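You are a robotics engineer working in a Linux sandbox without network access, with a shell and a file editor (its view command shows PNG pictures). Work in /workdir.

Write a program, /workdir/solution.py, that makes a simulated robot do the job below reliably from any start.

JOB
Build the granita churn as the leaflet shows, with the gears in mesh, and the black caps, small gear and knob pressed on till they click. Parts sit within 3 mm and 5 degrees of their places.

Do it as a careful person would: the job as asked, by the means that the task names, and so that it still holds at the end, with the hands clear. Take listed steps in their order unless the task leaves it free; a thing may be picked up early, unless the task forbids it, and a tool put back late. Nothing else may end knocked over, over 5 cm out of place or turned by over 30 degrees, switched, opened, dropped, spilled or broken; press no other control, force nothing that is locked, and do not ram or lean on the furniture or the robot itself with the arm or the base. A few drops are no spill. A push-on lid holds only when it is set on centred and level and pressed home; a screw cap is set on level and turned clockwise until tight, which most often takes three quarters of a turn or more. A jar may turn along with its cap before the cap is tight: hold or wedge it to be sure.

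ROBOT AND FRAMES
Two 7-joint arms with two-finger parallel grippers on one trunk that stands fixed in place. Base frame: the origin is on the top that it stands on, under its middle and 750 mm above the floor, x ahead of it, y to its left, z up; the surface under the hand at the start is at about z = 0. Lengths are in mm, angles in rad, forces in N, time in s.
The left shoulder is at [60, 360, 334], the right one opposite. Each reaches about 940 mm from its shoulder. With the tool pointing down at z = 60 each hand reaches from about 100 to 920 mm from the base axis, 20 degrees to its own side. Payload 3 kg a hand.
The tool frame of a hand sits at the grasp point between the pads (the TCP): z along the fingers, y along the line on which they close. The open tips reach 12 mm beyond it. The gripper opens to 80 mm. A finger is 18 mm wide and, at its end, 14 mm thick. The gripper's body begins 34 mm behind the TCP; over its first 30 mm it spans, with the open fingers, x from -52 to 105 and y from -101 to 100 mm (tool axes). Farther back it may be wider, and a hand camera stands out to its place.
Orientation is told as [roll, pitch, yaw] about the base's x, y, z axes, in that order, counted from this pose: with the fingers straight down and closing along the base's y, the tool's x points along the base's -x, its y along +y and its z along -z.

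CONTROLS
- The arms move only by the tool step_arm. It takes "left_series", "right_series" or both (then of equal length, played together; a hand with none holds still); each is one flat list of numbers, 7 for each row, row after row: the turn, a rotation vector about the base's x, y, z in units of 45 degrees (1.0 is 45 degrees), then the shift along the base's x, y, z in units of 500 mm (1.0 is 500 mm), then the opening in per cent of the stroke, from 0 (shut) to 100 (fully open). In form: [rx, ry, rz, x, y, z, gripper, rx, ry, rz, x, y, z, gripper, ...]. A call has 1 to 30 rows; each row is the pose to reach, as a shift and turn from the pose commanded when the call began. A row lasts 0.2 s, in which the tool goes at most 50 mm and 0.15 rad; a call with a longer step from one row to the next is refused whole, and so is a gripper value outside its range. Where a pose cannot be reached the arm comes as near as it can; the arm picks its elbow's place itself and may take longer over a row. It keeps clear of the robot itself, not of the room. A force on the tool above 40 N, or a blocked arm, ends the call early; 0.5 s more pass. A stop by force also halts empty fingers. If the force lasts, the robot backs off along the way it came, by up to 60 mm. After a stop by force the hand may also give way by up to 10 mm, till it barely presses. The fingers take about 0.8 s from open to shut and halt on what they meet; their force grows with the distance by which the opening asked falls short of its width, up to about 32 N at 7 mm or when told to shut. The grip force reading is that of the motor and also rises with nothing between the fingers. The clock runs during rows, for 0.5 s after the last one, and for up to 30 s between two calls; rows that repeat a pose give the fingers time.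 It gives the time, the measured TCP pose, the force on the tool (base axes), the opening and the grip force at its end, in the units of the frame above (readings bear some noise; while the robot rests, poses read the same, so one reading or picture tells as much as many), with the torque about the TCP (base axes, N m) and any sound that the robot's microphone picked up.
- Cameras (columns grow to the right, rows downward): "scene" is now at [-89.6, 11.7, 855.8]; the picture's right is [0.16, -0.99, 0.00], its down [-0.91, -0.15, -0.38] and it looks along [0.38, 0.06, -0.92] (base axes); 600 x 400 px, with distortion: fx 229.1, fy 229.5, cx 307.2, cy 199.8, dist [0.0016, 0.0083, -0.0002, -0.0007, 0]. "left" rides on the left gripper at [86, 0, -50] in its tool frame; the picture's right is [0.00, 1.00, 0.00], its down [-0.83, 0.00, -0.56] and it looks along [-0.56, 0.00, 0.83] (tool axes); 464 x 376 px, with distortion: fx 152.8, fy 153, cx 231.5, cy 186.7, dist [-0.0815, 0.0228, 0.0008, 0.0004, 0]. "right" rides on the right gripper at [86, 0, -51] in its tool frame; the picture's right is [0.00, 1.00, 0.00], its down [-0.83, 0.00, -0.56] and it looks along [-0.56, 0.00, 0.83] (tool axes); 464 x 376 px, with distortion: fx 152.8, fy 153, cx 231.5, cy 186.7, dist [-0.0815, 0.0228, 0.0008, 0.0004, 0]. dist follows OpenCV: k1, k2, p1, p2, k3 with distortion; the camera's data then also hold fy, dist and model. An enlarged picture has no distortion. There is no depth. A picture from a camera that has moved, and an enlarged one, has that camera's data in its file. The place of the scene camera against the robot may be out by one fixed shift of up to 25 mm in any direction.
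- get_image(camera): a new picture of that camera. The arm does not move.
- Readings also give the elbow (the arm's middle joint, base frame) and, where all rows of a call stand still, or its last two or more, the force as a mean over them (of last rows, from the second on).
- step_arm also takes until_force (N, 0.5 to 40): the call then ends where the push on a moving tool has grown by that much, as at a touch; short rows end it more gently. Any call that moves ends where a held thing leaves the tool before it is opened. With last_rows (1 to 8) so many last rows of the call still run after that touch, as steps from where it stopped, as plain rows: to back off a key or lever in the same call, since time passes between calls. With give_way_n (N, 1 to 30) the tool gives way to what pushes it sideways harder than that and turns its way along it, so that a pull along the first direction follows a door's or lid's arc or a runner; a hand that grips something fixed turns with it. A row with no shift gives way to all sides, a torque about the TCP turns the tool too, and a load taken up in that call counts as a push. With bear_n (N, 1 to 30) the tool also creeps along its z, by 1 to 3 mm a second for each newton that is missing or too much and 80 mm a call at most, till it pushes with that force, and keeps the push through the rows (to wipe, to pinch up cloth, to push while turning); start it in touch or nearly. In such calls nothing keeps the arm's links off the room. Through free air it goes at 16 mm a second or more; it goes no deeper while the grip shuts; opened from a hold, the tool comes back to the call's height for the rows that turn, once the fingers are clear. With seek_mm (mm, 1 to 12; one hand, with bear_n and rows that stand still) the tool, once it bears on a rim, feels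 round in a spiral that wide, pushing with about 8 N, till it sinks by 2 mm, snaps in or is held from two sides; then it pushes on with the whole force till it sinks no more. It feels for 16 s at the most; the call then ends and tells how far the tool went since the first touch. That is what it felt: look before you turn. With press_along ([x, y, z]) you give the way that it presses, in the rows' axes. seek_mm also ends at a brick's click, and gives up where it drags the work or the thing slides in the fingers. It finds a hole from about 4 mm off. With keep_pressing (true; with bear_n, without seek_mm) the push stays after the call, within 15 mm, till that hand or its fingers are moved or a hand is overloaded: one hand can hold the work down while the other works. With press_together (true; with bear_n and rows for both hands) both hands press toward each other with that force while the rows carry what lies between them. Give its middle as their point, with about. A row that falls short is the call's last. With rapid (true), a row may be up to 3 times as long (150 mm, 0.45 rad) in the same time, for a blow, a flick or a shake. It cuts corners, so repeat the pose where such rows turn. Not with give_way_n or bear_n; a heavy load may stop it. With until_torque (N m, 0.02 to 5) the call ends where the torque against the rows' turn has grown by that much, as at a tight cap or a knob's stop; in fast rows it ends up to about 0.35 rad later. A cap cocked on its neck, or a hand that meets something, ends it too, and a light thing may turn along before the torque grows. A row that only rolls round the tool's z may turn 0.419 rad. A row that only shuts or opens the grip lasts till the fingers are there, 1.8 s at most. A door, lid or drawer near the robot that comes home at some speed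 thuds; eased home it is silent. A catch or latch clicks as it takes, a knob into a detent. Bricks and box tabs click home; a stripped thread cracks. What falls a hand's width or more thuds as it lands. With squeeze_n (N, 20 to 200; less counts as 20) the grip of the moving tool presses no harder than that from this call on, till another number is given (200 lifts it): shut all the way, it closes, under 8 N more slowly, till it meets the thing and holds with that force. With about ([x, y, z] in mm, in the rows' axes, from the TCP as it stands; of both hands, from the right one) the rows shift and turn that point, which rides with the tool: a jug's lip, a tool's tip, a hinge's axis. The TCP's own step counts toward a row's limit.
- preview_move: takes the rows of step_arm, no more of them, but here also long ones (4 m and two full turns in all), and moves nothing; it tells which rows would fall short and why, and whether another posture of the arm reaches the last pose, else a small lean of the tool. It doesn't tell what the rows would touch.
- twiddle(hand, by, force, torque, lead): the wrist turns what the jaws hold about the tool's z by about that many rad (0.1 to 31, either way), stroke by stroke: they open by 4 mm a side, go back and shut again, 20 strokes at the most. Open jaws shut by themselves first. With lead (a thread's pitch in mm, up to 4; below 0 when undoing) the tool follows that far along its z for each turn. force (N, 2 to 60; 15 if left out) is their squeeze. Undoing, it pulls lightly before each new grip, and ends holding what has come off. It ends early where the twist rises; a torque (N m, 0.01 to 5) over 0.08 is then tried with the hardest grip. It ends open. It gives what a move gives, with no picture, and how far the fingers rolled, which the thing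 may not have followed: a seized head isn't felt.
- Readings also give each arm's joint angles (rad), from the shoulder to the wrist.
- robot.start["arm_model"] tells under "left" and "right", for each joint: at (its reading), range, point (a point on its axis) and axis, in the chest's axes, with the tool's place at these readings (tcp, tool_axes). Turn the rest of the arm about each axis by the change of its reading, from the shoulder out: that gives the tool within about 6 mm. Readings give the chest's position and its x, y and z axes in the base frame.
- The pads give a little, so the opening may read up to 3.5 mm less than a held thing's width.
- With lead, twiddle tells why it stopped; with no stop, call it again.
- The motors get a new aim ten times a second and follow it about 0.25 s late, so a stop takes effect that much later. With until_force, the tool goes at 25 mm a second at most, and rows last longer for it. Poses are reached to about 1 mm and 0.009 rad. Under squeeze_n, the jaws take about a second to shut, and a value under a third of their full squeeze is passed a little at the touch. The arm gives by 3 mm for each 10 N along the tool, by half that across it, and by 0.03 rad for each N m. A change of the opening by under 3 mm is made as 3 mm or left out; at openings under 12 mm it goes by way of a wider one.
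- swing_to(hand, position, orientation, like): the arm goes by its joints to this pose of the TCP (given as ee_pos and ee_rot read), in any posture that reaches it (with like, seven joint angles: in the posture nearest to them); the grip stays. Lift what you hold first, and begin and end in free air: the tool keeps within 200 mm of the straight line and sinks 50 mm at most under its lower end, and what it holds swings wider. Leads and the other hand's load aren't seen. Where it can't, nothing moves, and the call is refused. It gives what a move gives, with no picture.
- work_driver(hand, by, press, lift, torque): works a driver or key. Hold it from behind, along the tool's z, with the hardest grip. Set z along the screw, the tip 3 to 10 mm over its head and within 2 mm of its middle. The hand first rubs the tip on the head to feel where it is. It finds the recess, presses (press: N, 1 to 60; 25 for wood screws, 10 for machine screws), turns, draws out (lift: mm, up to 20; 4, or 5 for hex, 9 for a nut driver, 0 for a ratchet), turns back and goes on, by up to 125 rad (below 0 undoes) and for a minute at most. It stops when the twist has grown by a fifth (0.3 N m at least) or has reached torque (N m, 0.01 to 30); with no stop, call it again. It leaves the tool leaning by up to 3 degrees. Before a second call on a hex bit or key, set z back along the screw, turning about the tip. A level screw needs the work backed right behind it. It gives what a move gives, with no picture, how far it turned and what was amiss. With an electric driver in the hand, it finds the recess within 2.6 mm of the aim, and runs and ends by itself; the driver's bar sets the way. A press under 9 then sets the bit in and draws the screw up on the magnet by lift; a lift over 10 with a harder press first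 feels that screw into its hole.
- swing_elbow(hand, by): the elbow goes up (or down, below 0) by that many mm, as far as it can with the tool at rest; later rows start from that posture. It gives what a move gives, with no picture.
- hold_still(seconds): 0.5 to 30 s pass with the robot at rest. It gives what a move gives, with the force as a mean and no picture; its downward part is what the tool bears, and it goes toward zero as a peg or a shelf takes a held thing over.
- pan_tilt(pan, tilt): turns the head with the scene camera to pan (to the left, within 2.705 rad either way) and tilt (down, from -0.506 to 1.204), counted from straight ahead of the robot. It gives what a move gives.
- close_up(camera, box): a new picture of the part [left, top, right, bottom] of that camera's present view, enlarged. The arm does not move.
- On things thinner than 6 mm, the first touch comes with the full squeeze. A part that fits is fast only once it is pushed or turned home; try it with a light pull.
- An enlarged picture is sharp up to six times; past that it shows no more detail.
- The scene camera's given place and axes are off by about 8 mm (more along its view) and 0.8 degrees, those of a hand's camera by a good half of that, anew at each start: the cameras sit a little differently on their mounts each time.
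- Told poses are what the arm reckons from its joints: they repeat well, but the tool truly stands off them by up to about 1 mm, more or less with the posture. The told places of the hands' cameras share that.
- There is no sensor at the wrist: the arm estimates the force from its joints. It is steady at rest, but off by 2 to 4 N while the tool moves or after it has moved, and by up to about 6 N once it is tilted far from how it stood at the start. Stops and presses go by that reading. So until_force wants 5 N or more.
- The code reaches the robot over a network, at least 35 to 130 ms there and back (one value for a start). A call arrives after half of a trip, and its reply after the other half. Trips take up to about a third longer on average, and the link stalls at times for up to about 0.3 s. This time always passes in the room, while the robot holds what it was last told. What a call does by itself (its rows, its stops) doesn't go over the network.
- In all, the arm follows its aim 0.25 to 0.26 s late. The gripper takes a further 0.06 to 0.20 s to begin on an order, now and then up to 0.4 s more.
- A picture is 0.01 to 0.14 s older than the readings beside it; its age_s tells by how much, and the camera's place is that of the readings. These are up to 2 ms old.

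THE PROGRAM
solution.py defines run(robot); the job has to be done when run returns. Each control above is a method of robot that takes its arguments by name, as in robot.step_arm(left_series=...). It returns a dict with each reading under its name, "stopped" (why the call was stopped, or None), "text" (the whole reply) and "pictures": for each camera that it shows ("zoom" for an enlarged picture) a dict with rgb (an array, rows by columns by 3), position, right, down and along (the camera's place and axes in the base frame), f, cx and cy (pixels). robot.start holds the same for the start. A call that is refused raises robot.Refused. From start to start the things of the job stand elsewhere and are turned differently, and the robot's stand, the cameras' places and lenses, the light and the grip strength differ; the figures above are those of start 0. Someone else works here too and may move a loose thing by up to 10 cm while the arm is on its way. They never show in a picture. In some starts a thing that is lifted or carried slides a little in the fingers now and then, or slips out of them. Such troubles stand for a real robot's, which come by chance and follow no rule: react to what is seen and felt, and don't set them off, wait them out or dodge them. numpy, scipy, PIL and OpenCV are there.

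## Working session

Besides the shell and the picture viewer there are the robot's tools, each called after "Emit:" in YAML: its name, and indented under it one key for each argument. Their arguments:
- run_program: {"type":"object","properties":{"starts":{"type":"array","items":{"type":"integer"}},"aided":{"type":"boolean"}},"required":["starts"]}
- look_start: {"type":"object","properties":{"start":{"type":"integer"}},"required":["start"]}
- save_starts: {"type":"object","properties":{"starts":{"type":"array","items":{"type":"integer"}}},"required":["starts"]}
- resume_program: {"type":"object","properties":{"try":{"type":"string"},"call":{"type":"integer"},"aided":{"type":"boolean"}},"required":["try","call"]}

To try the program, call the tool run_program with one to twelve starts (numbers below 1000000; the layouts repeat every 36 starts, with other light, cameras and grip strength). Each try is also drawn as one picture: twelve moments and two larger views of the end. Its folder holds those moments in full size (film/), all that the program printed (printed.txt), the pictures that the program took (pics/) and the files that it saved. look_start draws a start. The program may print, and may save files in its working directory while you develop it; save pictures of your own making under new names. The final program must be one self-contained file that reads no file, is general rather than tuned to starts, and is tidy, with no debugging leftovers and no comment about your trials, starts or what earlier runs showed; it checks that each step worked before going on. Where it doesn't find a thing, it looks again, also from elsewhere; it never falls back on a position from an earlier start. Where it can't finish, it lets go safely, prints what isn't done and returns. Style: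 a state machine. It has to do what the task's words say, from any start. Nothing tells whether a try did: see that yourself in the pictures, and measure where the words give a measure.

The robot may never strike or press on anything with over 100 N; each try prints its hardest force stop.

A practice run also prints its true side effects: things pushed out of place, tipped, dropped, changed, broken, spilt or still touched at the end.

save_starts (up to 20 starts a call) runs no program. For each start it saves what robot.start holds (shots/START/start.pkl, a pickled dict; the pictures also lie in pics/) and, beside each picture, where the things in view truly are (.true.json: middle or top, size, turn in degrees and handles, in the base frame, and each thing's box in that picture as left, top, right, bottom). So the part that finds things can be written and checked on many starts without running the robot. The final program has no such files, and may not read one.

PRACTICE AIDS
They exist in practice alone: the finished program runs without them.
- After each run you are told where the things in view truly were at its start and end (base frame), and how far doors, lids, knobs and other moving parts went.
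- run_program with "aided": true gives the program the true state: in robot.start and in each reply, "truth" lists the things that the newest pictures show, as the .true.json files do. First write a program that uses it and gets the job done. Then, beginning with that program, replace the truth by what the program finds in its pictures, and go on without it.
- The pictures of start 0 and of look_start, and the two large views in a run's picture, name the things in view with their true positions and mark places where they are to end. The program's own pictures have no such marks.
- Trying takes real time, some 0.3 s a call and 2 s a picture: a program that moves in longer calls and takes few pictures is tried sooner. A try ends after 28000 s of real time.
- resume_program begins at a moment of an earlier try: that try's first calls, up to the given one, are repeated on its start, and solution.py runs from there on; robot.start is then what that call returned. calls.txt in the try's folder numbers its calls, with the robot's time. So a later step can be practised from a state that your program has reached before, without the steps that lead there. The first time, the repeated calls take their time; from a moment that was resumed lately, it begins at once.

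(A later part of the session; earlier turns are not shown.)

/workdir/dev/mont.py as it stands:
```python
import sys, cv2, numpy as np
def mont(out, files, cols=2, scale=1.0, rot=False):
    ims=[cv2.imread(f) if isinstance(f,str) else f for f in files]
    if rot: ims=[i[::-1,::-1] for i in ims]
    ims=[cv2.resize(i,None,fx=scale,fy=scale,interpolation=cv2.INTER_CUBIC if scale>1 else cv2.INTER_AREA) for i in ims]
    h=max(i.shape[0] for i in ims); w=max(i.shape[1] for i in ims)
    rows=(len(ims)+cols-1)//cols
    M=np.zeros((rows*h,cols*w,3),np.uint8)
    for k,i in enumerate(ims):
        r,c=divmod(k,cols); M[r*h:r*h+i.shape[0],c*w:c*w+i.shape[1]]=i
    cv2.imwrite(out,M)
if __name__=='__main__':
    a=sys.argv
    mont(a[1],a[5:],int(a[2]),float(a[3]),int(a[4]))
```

Emit:
run_program:
  starts: [147,149,151,153,155,157,175]
  aided: true

```text
start 147: the program ran to its end; ended at 692 s after 617 calls; force stops 0; side effects: none; picture: runs/045_start147/film.png
truly, at the start (base frame, mm): churn stand middle [436.0, -65.0, 82.0], turned 92.0 degrees; chiller pack middle [195.0, -202.0, 47.0], turned -117.0 degrees; chiller pack middle [441.0, 244.0, 47.0], turned 119.0 degrees; chiller pack middle [482.0, 113.0, 47.0], turned -91.0 degrees; chiller pack middle [162.0, 228.0, 47.0], turned 171.0 degrees; freezing can middle [405.0, 110.0, 53.0], turned -87.0 degrees; churn paddle middle [450.0, -308.0, 75.0], turned -38.0 degrees; can lid middle [179.0, 139.0, 14.0], turned 80.0 degrees; gear bridge middle [234.0, 9.0, 13.0], turned 21.0 degrees; large gear middle [332.0, -331.0, 13.0], turned 40.0 degrees; locking cap middle [235.0, -271.0, 9.0], turned -131.0 degrees; locking cap middle [81.0, -233.0, 9.0], turned -87.0 degrees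; small gear middle [250.0, -213.0, 11.0], turned -88.0 degrees; crank knob middle [214.0, -126.0, 9.0], turned 100.0 degrees; leaflet middle [632.0, -80.0, 133.0], turned -90.0 degrees; granita pot middle [280.0, -665.0, 28.0], turned -90.0 degrees
truly, at the end (base frame, mm): churn stand middle [436.0, -65.0, 82.0], turned 92.0 degrees; chiller pack middle [378.0, -66.0, 59.0], turned -88.0 degrees; chiller pack middle [434.0, -8.0, 59.0], turned 2.0 degrees; chiller pack middle [491.0, -63.0, 59.0], turned -88.0 degrees; chiller pack middle [437.0, -121.0, 59.0], turned 2.0 degrees; freezing can middle [436.0, -65.0, 65.0], turned -176.0 degrees; churn paddle middle [435.0, -65.0, 91.0], turned -89.0 degrees; can lid middle [435.0, -65.0, 124.0], turned 38.0 degrees; gear bridge middle [436.0, -64.0, 153.0], turned 92.0 degrees; large gear middle [434.0, -27.0, 164.0], turned 89.0 degrees; locking cap middle [432.0, 20.0, 159.0], turned -40.0 degrees; locking cap middle [438.0, -150.0, 159.0], turned 140.0 degrees; small gear middle [435.0, -65.0, 162.0], turned -140.0 degrees; crank knob middle [450.0, -27.0, 180.0], turned -49.0 degrees
The churn is built.
real 567 cpu 71 MB 828

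start 149: the program ran to its end; ended at 831 s after 725 calls; force stops 0; side effects: none; picture: runs/045_start149/film.png
truly, at the start (base frame, mm): churn stand middle [411.0, 3.0, 82.0], turned -110.0 degrees; chiller pack middle [412.0, 161.0, 47.0], turned -164.0 degrees; chiller pack middle [267.0, 331.0, 47.0], turned -34.0 degrees; chiller pack middle [184.0, 250.0, 47.0], turned -100.0 degrees; chiller pack middle [403.0, 371.0, 47.0], turned 153.0 degrees; freezing can middle [452.0, 258.0, 53.0], turned -128.0 degrees; churn paddle middle [365.0, -291.0, 75.0], turned 28.0 degrees; can lid middle [304.0, 217.0, 14.0], turned -3.0 degrees; gear bridge middle [265.0, 18.0, 13.0], turned -90.0 degrees; large gear middle [168.0, 82.0, 13.0], turned 47.0 degrees; locking cap middle [262.0, -314.0, 9.0], turned -159.0 degrees; locking cap middle [137.0, -276.0, 9.0], turned -134.0 degrees; small gear middle [81.0, -97.0, 11.0], turned 135.0 degrees; crank knob middle [256.0, -215.0, 9.0], turned -159.0 degrees; leaflet middle [632.0, 20.0, 133.0], turned -90.0 degrees; press spindle middle [425.0, 435.0, 31.0], turned -90.0 degrees
truly, at the end (base frame, mm): churn stand middle [411.0, 3.0, 82.0], turned -110.0 degrees; chiller pack middle [359.0, 22.0, 59.0], turned 71.0 degrees; chiller pack middle [464.0, -16.0, 59.0], turned -111.0 degrees; chiller pack middle [430.0, 57.0, 59.0], turned -20.0 degrees; chiller pack middle [394.0, -50.0, 59.0], turned -20.0 degrees; freezing can middle [412.0, 2.0, 65.0], turned 165.0 degrees; churn paddle middle [412.0, 3.0, 91.0], turned -19.0 degrees; can lid middle [412.0, 3.0, 124.0], turned -53.0 degrees; gear bridge middle [413.0, 3.0, 153.0], turned -110.0 degrees; large gear middle [400.0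, -31.0, 164.0], turned -102.0 degrees; locking cap middle [383.0, -77.0, 159.0], turned 77.0 degrees; locking cap middle [440.0, 83.0, 159.0], turned -49.0 degrees; small gear middle [412.0, 3.0, 162.0], turned 174.0 degrees; crank knob middle [385.0, -27.0, 180.0], turned -69.0 degrees
grasp: the can is not where it was
tug: the left arm fell short of its pose
The churn is built.
real 656 cpu 102 MB 968

start 151: the program ran to its end; ended at 818 s after 692 calls; force stops 0; side effects: none; picture: runs/045_start151/film.png
truly, at the start (base frame, mm): churn stand middle [354.0, -223.0, 82.0], turned -92.0 degrees; chiller pack middle [305.0, -30.0, 47.0], turned 54.0 degrees; chiller pack middle [234.0, 105.0, 47.0], turned -120.0 degrees; chiller pack middle [311.0, 176.0, 47.0], turned -5.0 degrees; chiller pack middle [512.0, 113.0, 47.0], turned -171.0 degrees; freezing can middle [408.0, 24.0, 53.0], turned -80.0 degrees; churn paddle middle [371.0, -536.0, 75.0], turned -179.0 degrees; can lid middle [103.0, -92.0, 14.0], turned -12.0 degrees; gear bridge middle [236.0, -213.0, 13.0], turned -90.0 degrees; large gear middle [128.0, -220.0, 13.0], turned 25.0 degrees; locking cap middle [347.0, -466.0, 9.0], turned -25.0 degrees; small gear middle [356.0, -356.0, 11.0], turned 61.0 degrees; crank knob middle [275.0, -412.0, 9.0], turned -9.0 degrees; leaflet middle [574.0, -187.0, 133.0], turned -90.0 degrees; granita pot middle [280.0, -765.0, 28.0], turned -90.0 degrees; press spindle middle [425.0, 235.0, 31.0], turned -90.0 degrees
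truly, at the end (base frame, mm): churn stand middle [354.0, -223.0, 82.0], turned -92.0 degrees; chiller pack middle [298.0, -222.0, 59.0], turned 88.0 degrees; chiller pack middle [356.0, -166.0, 59.0], turned 178.0 degrees; chiller pack middle [411.0, -224.0, 59.0], turned 88.0 degrees; chiller pack middle [353.0, -280.0, 59.0], turned -2.0 degrees; freezing can middle [355.0, -224.0, 65.0], turned 159.0 degrees; can lid middle [354.0, -224.0, 124.0], turned 16.0 degrees; gear bridge middle [354.0, -224.0, 153.0], turned -92.0 degrees; large gear middle [353.0, -261.0, 164.0], turned -82.0 degrees; locking cap middle [352.0, -308.0, 159.0], turned 37.0 degrees; locking cap middle [357.0, -138.0, 159.0], turned -116.0 degrees; small gear middle [353.0, -225.0, 162.0], turned 161.0 degrees; crank knob middle [338.0, -263.0, 180.0], turned 21.0 degrees
grasp: the cap is not where it was
The churn is built.
real 632 cpu 85 MB 925

start 153: the program ran to its end; ended at 772 s after 661 calls; force stops 0; side effects: none; picture: runs/045_start153/film.png
truly, at the start (base frame, mm): churn stand middle [410.0, 18.0, 82.0], turned -75.0 degrees; chiller pack middle [427.0, 297.0, 47.0], turned 116.0 degrees; chiller pack middle [138.0, 34.0, 47.0], turned -134.0 degrees; chiller pack middle [388.0, 213.0, 47.0], turned -82.0 degrees; chiller pack middle [451.0, 189.0, 47.0], turned -66.0 degrees; freezing can middle [549.0, 323.0, 53.0], turned 106.0 degrees; churn paddle middle [472.0, -339.0, 75.0], turned 69.0 degrees; can lid middle [132.0, 203.0, 14.0], turned 19.0 degrees; gear bridge middle [245.0, 0.0, 13.0], turned -68.0 degrees; large gear middle [415.0, -154.0, 13.0], turned 13.0 degrees; locking cap middle [386.0, -329.0, 9.0], turned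 -118.0 degrees; locking cap middle [234.0, -194.0, 9.0], turned 52.0 degrees; small gear middle [232.0, -129.0, 11.0], turned 11.0 degrees; crank knob middle [88.0, -39.0, 9.0], turned -60.0 degrees; leaflet middle [622.0, 30.0, 133.0], turned -91.0 degrees; granita pot middle [280.0, -565.0, 28.0], turned -90.0 degrees
truly, at the end (base frame, mm): churn stand middle [410.0, 18.0, 82.0], turned -75.0 degrees; chiller pack middle [356.0, 5.0, 59.0], turned 105.0 degrees; chiller pack middle [397.0, 73.0, 59.0], turned -165.0 degrees; chiller pack middle [465.0, 32.0, 59.0], turned 105.0 degrees; chiller pack middle [424.0, -36.0, 59.0], turned -165.0 degrees; freezing can middle [410.0, 19.0, 65.0], turned -90.0 degrees; churn paddle middle [410.0, 18.0, 91.0], turned 104.0 degrees; can lid middle [410.0, 18.0, 124.0], turned 135.0 degrees; gear bridge middle [410.0, 18.0, 153.0], turned -75.0 degrees; large gear middle [420.0, -18.0, 164.0], turned -80.0 degrees; locking cap middle [432.0, -64.0, 159.0], turned 108.0 degrees; locking cap middle [389.0, 101.0, 159.0], turned -53.0 degrees; small gear middle [410.0, 18.0, 162.0], turned -2.0 degrees; crank knob middle [404.0, -21.0, 180.0], turned 44.0 degrees
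carry: the right hand has lost its load
The churn is built.
real 594 cpu 75 MB 871

start 155: the program ran to its end; ended at 772 s after 663 calls; force stops 1, the hardest at 40 N; side effects: none; picture: runs/045_start155/film.png
truly, at the start (base frame, mm): churn stand middle [385.0, -69.0, 82.0], turned -86.0 degrees; chiller pack middle [174.0, 129.0, 47.0], turned 88.0 degrees; chiller pack middle [118.0, -33.0, 47.0], turned -30.0 degrees; chiller pack middle [411.0, 207.0, 47.0], turned -151.0 degrees; chiller pack middle [330.0, 290.0, 47.0], turned -141.0 degrees; freezing can middle [386.0, 107.0, 53.0], turned 110.0 degrees; churn paddle middle [266.0, -300.0, 75.0], turned -176.0 degrees; can lid middle [244.0, 6.0, 14.0], turned -91.0 degrees; gear bridge middle [140.0, -130.0, 13.0], turned 177.0 degrees; large gear middle [389.0, -260.0, 13.0], turned 51.0 degrees; locking cap middle [432.0, -406.0, 9.0], turned 98.0 degrees; locking cap middle [471.0, -347.0, 9.0], turned 161.0 degrees; small gear middle [89.0, -225.0, 11.0], turned 69.0 degrees; crank knob middle [239.0, -383.0, 9.0], turned -9.0 degrees; leaflet middle [587.0, -41.0, 133.0], turned -90.0 degrees; press spindle middle [425.0, 335.0, 31.0], turned -90.0 degrees
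truly, at the end (base frame, mm): churn stand middle [385.0, -69.0, 82.0], turned -86.0 degrees; chiller pack middle [329.0, -72.0, 59.0], turned -86.0 degrees; chiller pack middle [381.0, -13.0, 59.0], turned 4.0 degrees; chiller pack middle [389.0, -125.0, 59.0], turned -176.0 degrees; chiller pack middle [441.0, -65.0, 59.0], turned 93.0 degrees; freezing can middle [386.0, -68.0, 65.0], turned 23.0 degrees; can lid middle [386.0, -68.0, 124.0], turned 19.0 degrees; gear bridge middle [386.0, -69.0, 153.0], turned -87.0 degrees; large gear middle [388.0, -105.0, 164.0], turned -76.0 degrees; locking cap middle [380.0, 16.0, 159.0], turned 71.0 degrees; locking cap middle [391.0, -154.0, 159.0], turned -2.0 degrees; small gear middle [386.0, -68.0, 162.0], turned -15.0 degrees; crank knob middle [373.0, -109.0, 180.0], turned -45.0 degrees
grasp: the right hand was stopped on its way
The churn is built.
real 616 cpu 72 MB 872

start 157: the program ran to its end; ended at 775 s after 670 calls; force stops 0; side effects: none; picture: runs/045_start157/film.png
truly, at the start (base frame, mm): churn stand middle [391.0, -111.0, 82.0], turned 3.0 degrees; chiller pack middle [290.0, 57.0, 47.0], turned 92.0 degrees; chiller pack middle [333.0, 64.0, 47.0], turned -101.0 degrees; chiller pack middle [209.0, 81.0, 47.0], turned 39.0 degrees; chiller pack middle [384.0, 209.0, 47.0], turned 64.0 degrees; freezing can middle [462.0, 48.0, 53.0], turned 173.0 degrees; churn paddle middle [448.0, -379.0, 75.0], turned -109.0 degrees; can lid middle [116.0, -68.0, 14.0], turned 106.0 degrees; gear bridge middle [258.0, -121.0, 13.0], turned -91.0 degrees; large gear middle [156.0, -211.0, 13.0], turned 120.0 degrees; locking cap middle [316.0, -232.0, 9.0], turned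 -143.0 degrees; locking cap middle [397.0, -463.0, 9.0], turned -59.0 degrees; small gear middle [300.0, -289.0, 11.0], turned 63.0 degrees; crank knob middle [278.0, -408.0, 9.0], turned 72.0 degrees; leaflet middle [632.0, -130.0, 133.0], turned -90.0 degrees; granita pot middle [280.0, -715.0, 28.0], turned -90.0 degrees
truly, at the end (base frame, mm): churn stand middle [391.0, -111.0, 82.0], turned 3.0 degrees; chiller pack middle [388.0, -54.0, 59.0], turned 3.0 degrees; chiller pack middle [335.0, -114.0, 59.0], turned 93.0 degrees; chiller pack middle [448.0, -107.0, 59.0], turned 93.0 degrees; chiller pack middle [393.0, -166.0, 59.0], turned -178.0 degrees; freezing can middle [392.0, -111.0, 65.0], turned 160.0 degrees; churn paddle middle [391.0, -110.0, 91.0], turned -88.0 degrees; can lid middle [391.0, -111.0, 124.0], turned -129.0 degrees; gear bridge middle [392.0, -111.0, 153.0], turned 3.0 degrees; large gear middle [429.0, -109.0, 164.0], turned -2.0 degrees; locking cap middle [306.0, -114.0, 159.0], turned -83.0 degrees; locking cap middle [476.0, -106.0, 159.0], turned 4.0 degrees; small gear middle [391.0, -111.0, 162.0], turned -108.0 degrees; crank knob middle [428.0, -125.0, 180.0], turned -33.0 degrees
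carry: the right hand has lost its load
carry: the right hand has lost its load
The churn is built.
real 622 cpu 78 MB 732

start 175: the program ran to its end; ended at 1479 s after 1009 calls; force stops 0; side effects: none; picture: runs/045_start175/film.png
truly, at the start (base frame, mm): churn stand middle [388.0, -403.0, 82.0], turned -88.0 degrees; chiller pack middle [453.0, -39.0, 47.0], turned 83.0 degrees; chiller pack middle [209.0, -56.0, 47.0], turned 20.0 degrees; chiller pack middle [454.0, -122.0, 47.0], turned 24.0 degrees; chiller pack middle [360.0, -32.0, 47.0], turned -167.0 degrees; freezing can middle [418.0, -231.0, 53.0], turned 73.0 degrees; churn paddle middle [271.0, -764.0, 75.0], turned -15.0 degrees; can lid middle [176.0, -184.0, 14.0], turned -90.0 degrees; gear bridge middle [232.0, -387.0, 13.0], turned -78.0 degrees; large gear middle [350.0, -597.0, 13.0], turned 68.0 degrees; locking cap middle [460.0, -675.0, 9.0], turned 73.0 degrees; crank knob middle [392.0, -678.0, 9.0], turned 110.0 degrees; press spindle middle [425.0, 35.0, 31.0], turned -90.0 degrees; leaflet middle [632.0, -380.0, 133.0], turned -90.0 degrees; handwheel middle [515.0, 60.0, 9.0], turned -90.0 degrees; spindle holder middle [425.0, 35.0, 15.0], turned -90.0 degrees
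truly, at the end (base frame, mm): churn stand middle [423.0, -403.0, 82.0], turned -88.0 degrees; chiller pack middle [421.0, -347.0, 59.0], turned -177.0 degrees; chiller pack middle [425.0, -459.0, 59.0], turned 2.0 degrees; chiller pack middle [367.0, -405.0, 59.0], turned -88.0 degrees; chiller pack middle [479.0, -402.0, 59.0], turned -88.0 degrees; freezing can middle [425.0, -403.0, 65.0], turned -72.0 degrees; can lid middle [425.0, -402.0, 124.0], turned 4.0 degrees; gear bridge middle [425.0, -403.0, 153.0], turned -88.0 degrees; large gear middle [427.0, -439.0, 164.0], turned -131.0 degrees; locking cap middle [421.0, -318.0, 159.0], turned 18.0 degrees; locking cap middle [427.0, -488.0, 159.0], turned 59.0 degrees; small gear middle [425.0, -402.0, 162.0], turned -35.0 degrees; crank knob middle [414.0, -441.0, 180.0], turned -124.0 degrees
check: the knob is not on its seat
lower: the knob did not go in
Not done: knob
real 1151 cpu 149 MB 806
```

```bash
cd /workdir; grep -n -E "STATE|plan|TROUBLE|local|NEW|heard|identify|cand|HELD" runs/045_start175/log.txt | awk '/STATE choose 12/{f=1} f' | cut -c1-230 | head -70
```

```text
901: 878.5 STATE choose 12 large gear calls 641
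902: 878.5      plan knob right cost 3.43 grasp 18 0.4 fetch 2.02 [ 390. -675.   16.    0.   37.  113.] bring 1.42 [ 418. -445.  184.    0.  -51.  152.] cpu 0.1
903: 878.5 STATE approach 12 knob calls 641
908: 884.9 STATE grasp 12 knob calls 646
916: 892.1 STATE carry 12 knob calls 653
923: 902.2 STATE insert 12 knob calls 660
924: 902.2      HELD off crank knob [-1.2 -0.   0.1] tilt 175 1
926: 902.2      HELD off crank knob [-1.3 -0.2  0.3] tilt 175 1
928: 902.2      HELD off crank knob [-1.3 -0.2  0.3] tilt 175 1
936: 906.7      HELD off crank knob [-1.1 -0.2  0. ] tilt 176 0
938: 906.7      HELD off crank knob [-0.7 -0.1 -0.1] tilt 176 1
940: 906.7      HELD off crank knob [-0.7 -0.1 -0.1] tilt 176 1
945: 909.0 STATE lower 12 knob calls 671
948: 911.6      HELD off crank knob [-0.7 -0.3  0.4] tilt 177 0
952: 930.1      HELD off crank knob [-0.9 -0.7  0.1] tilt 179 1
961: 948.9      NEW churn paddle [426.0, -403.0, 91.0] 13.0 0 was [[271, -764, 75], [389, -403, 91], [423, -404, 91]]
962: 948.9      NEW small gear [426.0, -403.0, 162.0] -104.0 0 was [[172, -640, 11], [423, -403, 162]]
963: 948.9      HELD off crank knob [ 2.7 -3.  -2.2] tilt 179 15
967: 968.0      NEW can lid [426.0, -402.0, 124.0] 6.0 0 was [[176, -184, 14], [388, -405, 124], [423, -404, 124]]
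968: 968.0      HELD off crank knob [ 3.6 -2.9 -2.3] tilt 174 16
971: 987.0 STATE press 12 knob calls 684
974: 991.0 STATE release 12 knob calls 686
978: 995.2 STATE check 12 knob calls 689
981: 998.7      NEW crank knob [133.0, -658.0, 9.0] 21.0 87 was [[392, -678, 9]]
989:1006.2 TROUBLE the knob is not on its seat
990:1006.2 STATE recover 12 knob calls 696
992:1008.6 STATE resume 12 knob calls 697
993:1008.6 STATE seek 12 knob calls 697
998:1019.2      cand knob [(0.27, 0, [631, -378, 174]), (0.11, 0, [569, -316, 146])]
999:1019.2 STATE inspect 12 knob calls 704
1000:1019.2 STATE seek 12 knob calls 704
1017:1057.0      cand knob [(0.8, 0, [133, -660, 114]), (0.6, 0, [501, 71, -142]), (0.59, 0, [527, 73, 128]), (0.56, 0, [494, 59, 104]), (0.54, 0, [515, 42, 15])]
1018:1057.0 STATE inspect 12 knob calls 733
1024:1070.9      identify knob 3 0.64 (0, array([ 134.06, -659.41,    0.  ,    0.  ,    0.  ,  -69.62]))
1025:1070.9 STATE choose 12 knob calls 741
1026:1070.9      plan knob right cost 1.98 grasp 18 0.4 fetch 0.65 [ 136. -663.   16.    0.   37.  -70.] bring 1.33 [ 414. -447.  184.    0.  -51.  122.] cpu 0.1
1027:1070.9 STATE approach 12 knob calls 741
1030:1077.5 STATE grasp 12 knob calls 744
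1038:1085.5 STATE carry 12 knob calls 751
1044:1094.3 STATE insert 12 knob calls 757
1046:1094.3      HELD off crank knob [-0.8 -1.5 -1.6] tilt 3 2
1048:1094.3      HELD off crank knob [-0.8 -1.5 -1.6] tilt 3 2
1055:1097.1      HELD off crank knob [-0.8 -1.9 -1. ] tilt 2 0
1057:1097.1      HELD off crank knob [-0.8 -1.9 -1. ] tilt 2 0
1062:1098.7 STATE lower 12 knob calls 766
1064:1100.1      HELD off crank knob [-0.5 -1.6 -1.5] tilt 1 0
1074:1155.8      HELD off crank knob [-1.2 -0.3 -0.5] tilt 7 2
1079:1175.8      HELD off crank knob [-2.1  1.4  0.3] tilt 17 4
1081:1175.8 TROUBLE the knob did not go in
1082:1175.8 STATE recover 12 knob calls 781
1085:1178.0 STATE route 12 knob calls 783
1086:1178.0      plan knob right cost 1.98 grasp 18 0.4 fetch 0.65 [ 136. -663.   16.    0.   37.  -70.] bring 1.34 [ 417. -446.  185.    2.  -45.  137.] cpu 0.1
1087:1178.0 STATE carry 12 knob calls 783
1088:1178.0      HELD off crank knob [-2.   0.5  0.3] tilt 19 6
1091:1179.6 STATE insert 12 knob calls 786
1092:1179.6      HELD off crank knob [-1.1 -0.4  0.2] tilt 14 1
1099:1179.6      HELD off crank knob [ 0.5 -1.9 -0.7] tilt 14 7
1101:1179.6      HELD off crank knob [ 0.5 -1.9 -0.7] tilt 14 7
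1106:1181.9      HELD off crank knob [ 0.1 -1.8 -0.7] tilt 6 0
1108:1181.9      HELD off crank knob [ 0.3 -2.  -0.8] tilt 6 0
1115:1185.7 STATE lower 12 knob calls 796
1118:1188.8 STATE press 12 knob calls 798
1121:1193.3 STATE release 12 knob calls 800
1125:1196.5 STATE check 12 knob calls 803
1128:1199.5      NEW crank knob [412.0, -441.0, 180.0] -124.0 0 was [[392, -678, 9], [133, -658, 9]]
1134:1201.9      local knob [  37.52  -14.37  164.95    0.      0.   -135.  ] merit 1 mine [ 412.4 -441.   180.9] true [412.0, -441.0, 180.0] yaw -124.0 tilt 0 z [163.0, 196.0]
1135:1201.9 STATE push_home 12 knob calls 810
1142:1218.5 STATE check 12 knob calls 817
1150:1223.9      local knob [  37.55  -13.77  165.24    0.      0.   -135.  ] merit 1 mine [ 413.1 -440.9  181.2] true [412.0, -441.0, 180.0] yaw -124.0 tilt 0 z [163.0, 196.0]
1151:1223.9 STATE push_home 12 knob calls 824
```

```bash
cd /workdir; grep -n -B16 -A8 "TROUBLE" runs/045_start155/log.txt | cut -c1-300; grep -n -B14 -A6 "TROUBLE the left arm fell" runs/045_start149/log.txt | cut -c1-300
```

```text
790- 675.8    step_ r (6, [-0.0, -0.0, -6.7], 0) {'until_force': 5} -> [241.0, -201.1, 16.2] F [-2.6, -3.2, 1.8] gap 17.2 stopped in row 6 (right hand): TOUCH 
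791- 676.8    step_ r (1, [0.0, 0.0, 0.0], 27)  -> [240.9, -201.1, 16.1] F [-3.0, -2.9, 0.9] gap 27.3  
792- 677.9    step_ r (3, [0.0, 0.0, 34.9], 27)  -> [241.0, -201.0, 50.8] F [-1.8, -1.8, -1.6] gap 27.3  
793- 680.2    step_ r (5, [68.8, -13.2, 95.2], 27)  -> [309.5, -213.4, 145.8] F [-0.6, -3.7, 0.0] gap 27.3  
794- 680.2 STATE choose 12 knob calls 590
795- 680.2      plan knob right cost 4.05 grasp 18 0.0 fetch 2.77 [ 238. -196.   16.    0.   45.  120.] bring 1.28 [ 380. -102.  184.    0.  -43. -146.] cpu 0.1
796- 680.2 STATE approach 12 knob calls 590
797- 682.6    swing r   -> [278.7, -210.6, 181.9] F [-0.7, -1.3, 2.5] gap 27.3  
798- 684.3    swing r   -> [202.4, -208.9, 132.0] F [1.8, -0.6, 2.5] gap 27.3  
799- 685.7    swing r   -> [289.6, -148.7, 145.9] F [-2.2, -2.1, 1.4] gap 27.3  
800- 686.9    step_ r (1, [0.0, 0.0, 0.0], 80)  -> [289.7, -148.5, 146.0] F [-1.7, -1.9, 1.2] gap 79.8  
801- 686.9      NEW crank knob [240.0, -199.0, 9.0] -60.0 87 was [[239, -383, 9]]
802- 686.9      settle [ 1.39 -1.27  0.23] at [ 240.4  -198.17  120.23] 0.72
803- 686.9 STATE grasp 12 knob calls 596
804- 688.4    step_ r (1, [0.0, 0.0, 0.0], 30)  -> [289.8, -148.5, 145.9] F [-1.7, -1.6, 1.3] gap 30.4  
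805- 689.7    step_ r (4, [-51.6, -46.0, -94.9], 30)  -> [259.9, -175.1, 90.6] F [1.4, -0.2, 1.6] gap 30.4 stopped in row 4 (right hand): the force on the tool passed its limit at 40 N (the readings are from after the stop) {'stops so far': '1, the hardest at 40 N'}
806: 689.7 TROUBLE the right hand was stopped on its way
807- 689.7 STATE recover 12 knob calls 598
808- 691.0    step_ r (1, [0.0, 0.0, 0.0], 27)  -> [259.9, -175.1, 90.6] F [1.3, 0.2, 1.2] gap 27.3  {'stops so far': '1, the hardest at 40 N'}
809- 692.1    step_ r (3, [29.5, 26.2, 55.4], 27)  -> [289.7, -149.3, 146.7] F [-2.0, -1.2, -0.6] gap 27.3  {'stops so far': '1, the hardest at 40 N'}
810- 692.1 STATE resume 12 knob calls 600
811- 692.1 STATE choose 12 knob calls 600
812- 692.1      plan knob left cost 5.19 grasp 18 0.0 fetch 3.51 [ 238. -194.   16.   -0.   45.  120.] bring 1.38 [ 379. -111.  184.    0.  -43.  139.] cpu 0.2
813- 692.1 STATE approach 12 knob calls 600
814- 693.8    swing r   -> [260.8, -132.7, 160.4] F [2.2, -0.1, 0.2] gap 27.3  {'stops so far': '1, the hardest at 40 N'}
665- 588.4      edges 372
666- 588.4      fit sight_stand [ 0.4   0.03 -0.02  0.    0.    0.07] 0.94
667- 588.4      fit <genexpr> [ 0.07 -0.31  0.59  0.    0.    0.  ] 0.77
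668- 588.4      fit <genexpr> [ 0.07  0.3  -0.61  0.    0.    0.  ] 0.79
669- 588.4      local cap [  84.74    0.16  150.59    0.      0.   -135.  ] merit 1 mine [383.8 -77.2 159.1] true [383.0, -77.0, 159.0] yaw 77.0 tilt 0 z [150.0, 168.0]
670- 588.4 STATE choose 9 cap calls 511
671- 588.4 STATE make_room 9 cap calls 511
672- 588.4 STATE tug 9 cap calls 511
673- 596.6    swing l   -> [270.5, -163.3, 200.0] F [2.6, 0.0, 0.9] gap 79.5  
674- 599.3    swing l   -> [189.1, -216.8, 148.8] F [1.0, 1.0, -0.3] gap 79.5  
675- 600.7    step_ l (1, [0.0, 0.0, 0.0], 31)  -> [189.2, -216.8, 148.8] F [1.0, 1.1, -0.3] gap 31.4  
676- 600.7      settle [-1.8  -1.68  0.  ] at [ 137.04 -277.37   45.  ] 0.78
677- 602.4    step_ l (4, [-47.5, -55.1, -94.6], 31)  -> [142.0, -272.5, 54.4] F [1.7, 0.2, -0.3] gap 31.4  
678- 603.5    step_ l (6, [-0.3, 0.6, -30.2], 31) {'until_force': 8.0} -> [141.5, -272.3, 45.6] F [1.8, 0.3, -1.1] gap 31.4  {'left hand out of reach, approached as far as the arm can': "row 3 (row 3: the arm would meet the robot's body; short by 6.0 mm and 0.0 rad)"}
679: 603.5 TROUBLE the left arm fell short of its pose
680- 603.5 STATE recover 9 cap calls 518
681- 604.8    step_ l (1, [0.0, 0.0, 0.0], 28)  -> [141.5, -272.3, 45.6] F [2.0, 0.3, -1.1] gap 28.1  
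682- 605.5    step_ l (1, [0.0, 0.0, 8.6], 28)  -> [141.6, -272.2, 54.2] F [2.3, 0.4, -0.8] gap 28.1  
683- 607.2    step_ l (5, [47.1, 54.8, 95.0], 28)  -> [188.7, -217.3, 149.4] F [-0.8, 0.0, 1.0] gap 28.1  
684- 607.2 STATE resume 9 cap calls 521
685- 607.2 STATE choose 9 cap calls 521
```

```bash
cd /workdir; sed -n '903,916p;1062,1160p' runs/045_start175/log.txt | grep -v -E "edges|fit " | cut -c1-330 | head -64; ls runs/045_start175/dbg | awk -F_ '$1>880 && $1<905'; grep -n "cand knob" runs/045_start175/log.txt | head -1
```

```text
 878.5 STATE approach 12 knob calls 641
 881.4    swing r   -> [442.4, -568.0, 243.8] F [-0.5, -1.9, -1.1] gap 80.0  
 883.1    swing r   -> [439.5, -643.3, 210.9] F [-1.3, -4.0, -0.3] gap 80.0  
 884.9    swing r   -> [390.1, -674.1, 146.1] F [-2.5, -2.4, -1.5] gap 80.0  
 884.9      settle [ 1.65 -1.81 -2.74] at [ 393.05 -676.29  110.35] 0.5
 884.9 STATE grasp 12 knob calls 646
 886.5    step_ r (1, [0.0, 0.0, 0.0], 30)  -> [390.2, -673.9, 146.1] F [-2.5, -2.2, -1.6] gap 29.8  
 888.0    step_ r (4, [1.3, 1.7, -94.9], 30)  -> [391.8, -672.5, 51.0] F [-2.0, -1.7, -1.3] gap 29.8  
 888.0      settle [-0.24  0.01  1.98] at [ 393.13 -676.52  112.33] 0.58
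 890.0    step_ r (5, [-0.3, -0.0, -29.8], 30) {'until_force': 8.0} -> [391.2, -672.8, 21.6] F [-3.9, -2.5, -1.8] gap 29.8  
 891.0    step_ r (2, [0.3, 0.3, -5.4], 30)  -> [392.0, -672.1, 16.4] F [-3.3, -1.2, -1.7] gap 29.8  
 892.1    step_ r (1, [0.0, 0.0, 0.0], 0)  -> [392.0, -672.1, 16.4] F [-3.0, -1.4, -1.3] gap 16.4  
 892.1 STATE carry 12 knob calls 653
1098.7 STATE lower 12 knob calls 766
1100.1    step_ r (8, [-0.0, -0.0, -12.0], 0) {'until_force': 7.0} -> [414.2, -446.7, 199.2] F [-2.1, -0.1, -0.4] gap 17.2 stopped in row 4 (right hand): TOUCH 
1100.1      HELD off crank knob [-0.5 -1.6 -1.5] tilt 1 0
1117.6    step_ r (3, [0.0, 0.0, 0.0], 0) {'bear_n': 12, 'seek_mm': 3, 'press_along': [0, 0, -1]} -> [414.8, -446.0, 198.5] F [-5.2, 0.9, 7.8] gap 17.2  {'the right tool went since the first touch': [0.9, 0.8, -0.4]}
1119.0    step_ r (8, [-0.0, -0.0, -12.0], 0) {'until_force': 7.0} -> [414.4, -446.0, 198.8] F [-1.9, 2.0, 2.0] gap 17.2 stopped in row 4 (right hand): TOUCH 
1136.0    step_ r (3, [0.0, 0.0, 0.0], 0) {'bear_n': 12, 'seek_mm': 3, 'press_along': [0, 0, -1]} -> [415.4, -444.7, 198.3] F [-2.0, 0.4, 7.1] gap 17.2  {'the right tool went since the first touch': [0.7, 0.8, -0.3]}
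1137.2    step_ r (8, [-0.0, -0.0, -12.0], 0) {'until_force': 7.0} -> [415.4, -444.7, 198.5] F [-1.4, 3.2, 1.4] gap 17.2 stopped in row 3 (right hand): TOUCH 
1154.5    step_ r (3, [0.0, 0.0, 0.0], 0) {'bear_n': 12, 'seek_mm': 3, 'press_along': [0, 0, -1]} -> [413.7, -444.3, 198.0] F [-2.6, 5.2, 5.4] gap 17.2  {'the right tool went since the first touch': [-1.4, -0.3, -0.7]}
1155.8    step_ r (8, [-0.0, -0.0, -12.0], 0) {'until_force': 7.0} -> [413.7, -443.8, 198.2] F [-2.2, 2.9, 0.5] gap 17.2 stopped in row 3 (right hand): TOUCH 
1155.8      HELD off crank knob [-1.2 -0.3 -0.5] tilt 7 2
1173.0    step_ r (3, [0.0, 0.0, 0.0], 0) {'bear_n': 12, 'seek_mm': 3, 'press_along': [0, 0, -1]} -> [414.9, -445.3, 198.3] F [-3.0, 6.9, 5.9] gap 17.2  {'the right tool went since the first touch': [1.0, -1.5, 0.2]}
1174.5    step_ r (8, [-0.0, -0.0, -12.0], 0) {'until_force': 7.0} -> [414.7, -446.6, 196.8] F [-0.9, 2.6, -2.6] gap 17.4 stopped in row 4 (right hand): TOUCH 
1175.8    step_ r (8, [-0.0, -0.0, -10.8], 0) {'until_force': 7.0} -> [414.6, -446.7, 196.5] F [-1.1, 3.4, -4.6] gap 17.2 stopped in row 4 (right hand): TOUCH 
1175.8      HELD off crank knob [-2.1  1.4  0.3] tilt 17 4
1175.8 TROUBLE the knob did not go in
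1175.8 STATE recover 12 knob calls 781
1176.9    step_ r (1, [0.0, 0.0, 11.9], 0)  -> [414.5, -445.7, 208.0] F [-0.4, 1.8, -3.2] gap 17.2  
1178.0    step_ r (2, [-0.2, -1.3, 34.9], 0)  -> [413.8, -447.4, 243.6] F [-2.2, 2.3, -4.3] gap 17.2  
1178.0 STATE route 12 knob calls 783
1178.0      plan knob right cost 1.98 grasp 18 0.4 fetch 0.65 [ 136. -663.   16.    0.   37.  -70.] bring 1.34 [ 417. -446.  185.    2.  -45.  137.] cpu 0.1
1178.0 STATE carry 12 knob calls 783
1178.0      HELD off crank knob [-2.   0.5  0.3] tilt 19 6
1179.6    swing r   -> [417.1, -445.9, 243.6] F [-1.0, 1.0, -3.7] gap 17.4  
1179.6 STATE insert 12 knob calls 786
1179.6      HELD off crank knob [-1.1 -0.4  0.2] tilt 14 1
1179.6      HELD off crank knob [ 0.5 -1.9 -0.7] tilt 14 7
1179.6      HELD off crank knob [ 0.5 -1.9 -0.7] tilt 14 7
1181.9    step_ r (2, [1.5, -1.9, -30.2], 0)  -> [418.2, -447.6, 213.8] F [-0.5, 0.0, -1.7] gap 17.2  
1181.9      HELD off crank knob [ 0.1 -1.8 -0.7] tilt 6 0
1181.9      HELD off crank knob [ 0.3 -2.  -0.8] tilt 6 0
1183.2    step_ r (1, [0.5, 0.3, -12.0], 0)  -> [419.1, -447.9, 201.9] F [-2.0, 1.2, -3.0] gap 17.2  
1184.0    step_ r (1, [-0.4, 0.6, -0.1], 0)  -> [419.2, -447.0, 201.8] F [-1.8, 1.8, -2.6] gap 17.2  
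1184.9    step_ r (1, [-0.5, -0.3, 0.0], 0)  -> [418.0, -447.7, 201.8] F [-1.6, 1.7, -2.5] gap 17.2  
1185.7    step_ r (1, [0.7, 0.4, 0.0], 0)  -> [419.0, -446.6, 201.8] F [-1.5, 1.4, -1.7] gap 17.2  
1185.7 STATE lower 12 knob calls 796
1188.0    step_ r (8, [-0.0, -0.0, -12.0], 0) {'until_force': 7.0} -> [418.8, -446.9, 189.5] F [-1.8, 2.0, -2.8] gap 17.2  
1188.8    step_ r (1, [-0.0, -0.0, -1.1], 0) {'until_force': 7.0} -> [418.8, -447.1, 188.4] F [-2.0, 2.7, -2.6] gap 17.2  
1188.8 STATE press 12 knob calls 798
1191.1    step_ r (11, [-0.0, -0.0, -12.4], 0) {'until_force': 16} -> [419.3, -447.6, 186.7] F [-1.9, 1.6, -1.5] gap 17.2 stopped in row 8 (right hand): TOUCH 
1193.3    step_ r (12, [-0.0, -0.0, -13.5], 0) {'until_force': 23} -> [419.1, -447.6, 186.7] F [-1.2, 0.6, -1.3] gap 17.2 stopped in row 8 (right hand): TOUCH 
1193.3 STATE release 12 knob calls 800
1194.4    step_ r (1, [0.0, 0.0, 0.0], 27)  -> [418.9, -447.3, 186.4] F [-1.1, 1.4, -3.6] gap 27.2  
1195.4    step_ r (2, [0.0, 0.0, 23.4], 27)  -> [418.6, -447.0, 209.8] F [-0.1, 1.7, -2.5] gap 27.2  
1196.5    step_ r (2, [-1.9, 1.1, 34.2], 27)  -> [416.5, -446.0, 243.3] F [-0.2, 2.1, -3.0] gap 27.2  
1196.5 STATE check 12 knob calls 803
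1197.7    step_ r (1, [0.0, 0.0, 0.0], 80)  -> [416.9, -446.0, 243.9] F [-0.2, 1.7, -3.4] gap 79.6  
1199.5    swing r   -> [411.7, -439.3, 260.0] F [-1.2, -0.5, -3.8] gap 79.6  
1199.5      NEW crank knob [412.0, -441.0, 180.0] -124.0 0 was [[392, -678, 9], [133, -658, 9]]
1201.9    swing r   -> [411.5, -439.6, 260.0] F [-1.2, 0.2, -3.4] gap 79.6  
1201.9      local knob [  37.52  -14.37  164.95    0.      0.   -135.  ] merit 1 mine [ 412.4 -441.   180.9] true [412.0, -441.0, 180.0] yaw -124.0 tilt 0 z [163.0, 196.0]
1201.9 STATE push_home 12 knob calls 810
0884.9_284_approach.jpg
0888.0_285_grasp.jpg
0892.1_286_grasp.jpg
0895.0_287_carry.jpg
0902.2_288_insert.jpg
0902.2_289_insert.jpg
0902.2_290_insert.jpg
58:  80.4      cand knob [(0.89, 0, [392, -679, 113]), (0.58, 0, [501, 71, -134]), (0.57, 0, [583, 377, 105])]
```

```bash
cd /workdir; sed -n '1135,1160p' runs/045_start175/log.txt | grep -v -E "edges|fit " | cut -c1-330 | head -14; D=runs/045_start175/dbg; python3 dev/mont.py /tmp/a.png 3 1 0 $D/0884.9_284* $D/0888.0_285* $D/0892.1_286* $D/1077.5* $D/1094.3* 2>&1 | tail -1; ls $D | awk -F_ '$1>1070 && $1<1100'
```

```text
1201.9 STATE push_home 12 knob calls 810
1208.8    swing r   -> [413.0, -441.2, 279.6] F [-1.7, 0.5, -0.4] gap 79.6  
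1210.4    step_ r (1, [0.0, 0.0, 0.0], 0)  -> [413.0, -441.2, 279.5] F [-1.5, 0.8, -0.6] gap 0.0  
1212.4    step_ r (7, [-0.2, 0.2, -65.4], 0)  -> [412.5, -440.4, 213.7] F [-1.3, 0.4, -1.7] gap 0.0  
1216.2    step_ r (20, [-0.0, -0.0, -24.0], 0) {'until_force': 30} -> [413.4, -441.1, 208.8] F [-1.4, -0.7, -0.3] gap 0.0 stopped in row 16 (right hand): TOUCH 
1217.5    step_ r (3, [0.0, 0.0, 35.3], 0)  -> [412.7, -440.5, 243.7] F [-2.0, 0.8, -2.7] gap 0.0  
1218.5    step_ r (2, [0.1, -0.5, 35.4], 0)  -> [412.9, -441.0, 278.7] F [-1.9, -1.3, -1.7] gap 0.0  
1218.5 STATE check 12 knob calls 817
1220.2    step_ r (1, [0.0, 0.0, 0.0], 80)  -> [412.9, -441.0, 278.7] F [-1.0, -1.1, -2.1] gap 79.6  
1221.2    swing r   -> [413.1, -441.2, 259.8] F [-1.6, 0.2, -3.2] gap 79.6  
1223.9    swing r   -> [412.9, -441.2, 259.7] F [-2.1, -0.6, -2.1] gap 79.6  
1223.9      local knob [  37.55  -13.77  165.24    0.      0.   -135.  ] merit 1 mine [ 413.1 -440.9  181.2] true [412.0, -441.0, 180.0] yaw -124.0 tilt 0 z [163.0, 196.0]
1223.9 STATE push_home 12 knob calls 824
1227.2    swing r   -> [413.4, -440.6, 279.4] F [-1.8, -0.7, -3.2] gap 79.6  
1070.9_313_inspect.jpg
1070.9_314_inspect.jpg
1070.9_315_inspect.jpg
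1077.5_316_approach.jpg
1081.1_317_grasp.jpg
1085.5_318_grasp.jpg
1088.4_319_carry.jpg
1094.3_320_insert.jpg
1094.3_321_insert.jpg
1094.3_322_insert.jpg
1097.1_323_insert.jpg
1097.1_324_insert.jpg
1097.1_325_insert.jpg
```

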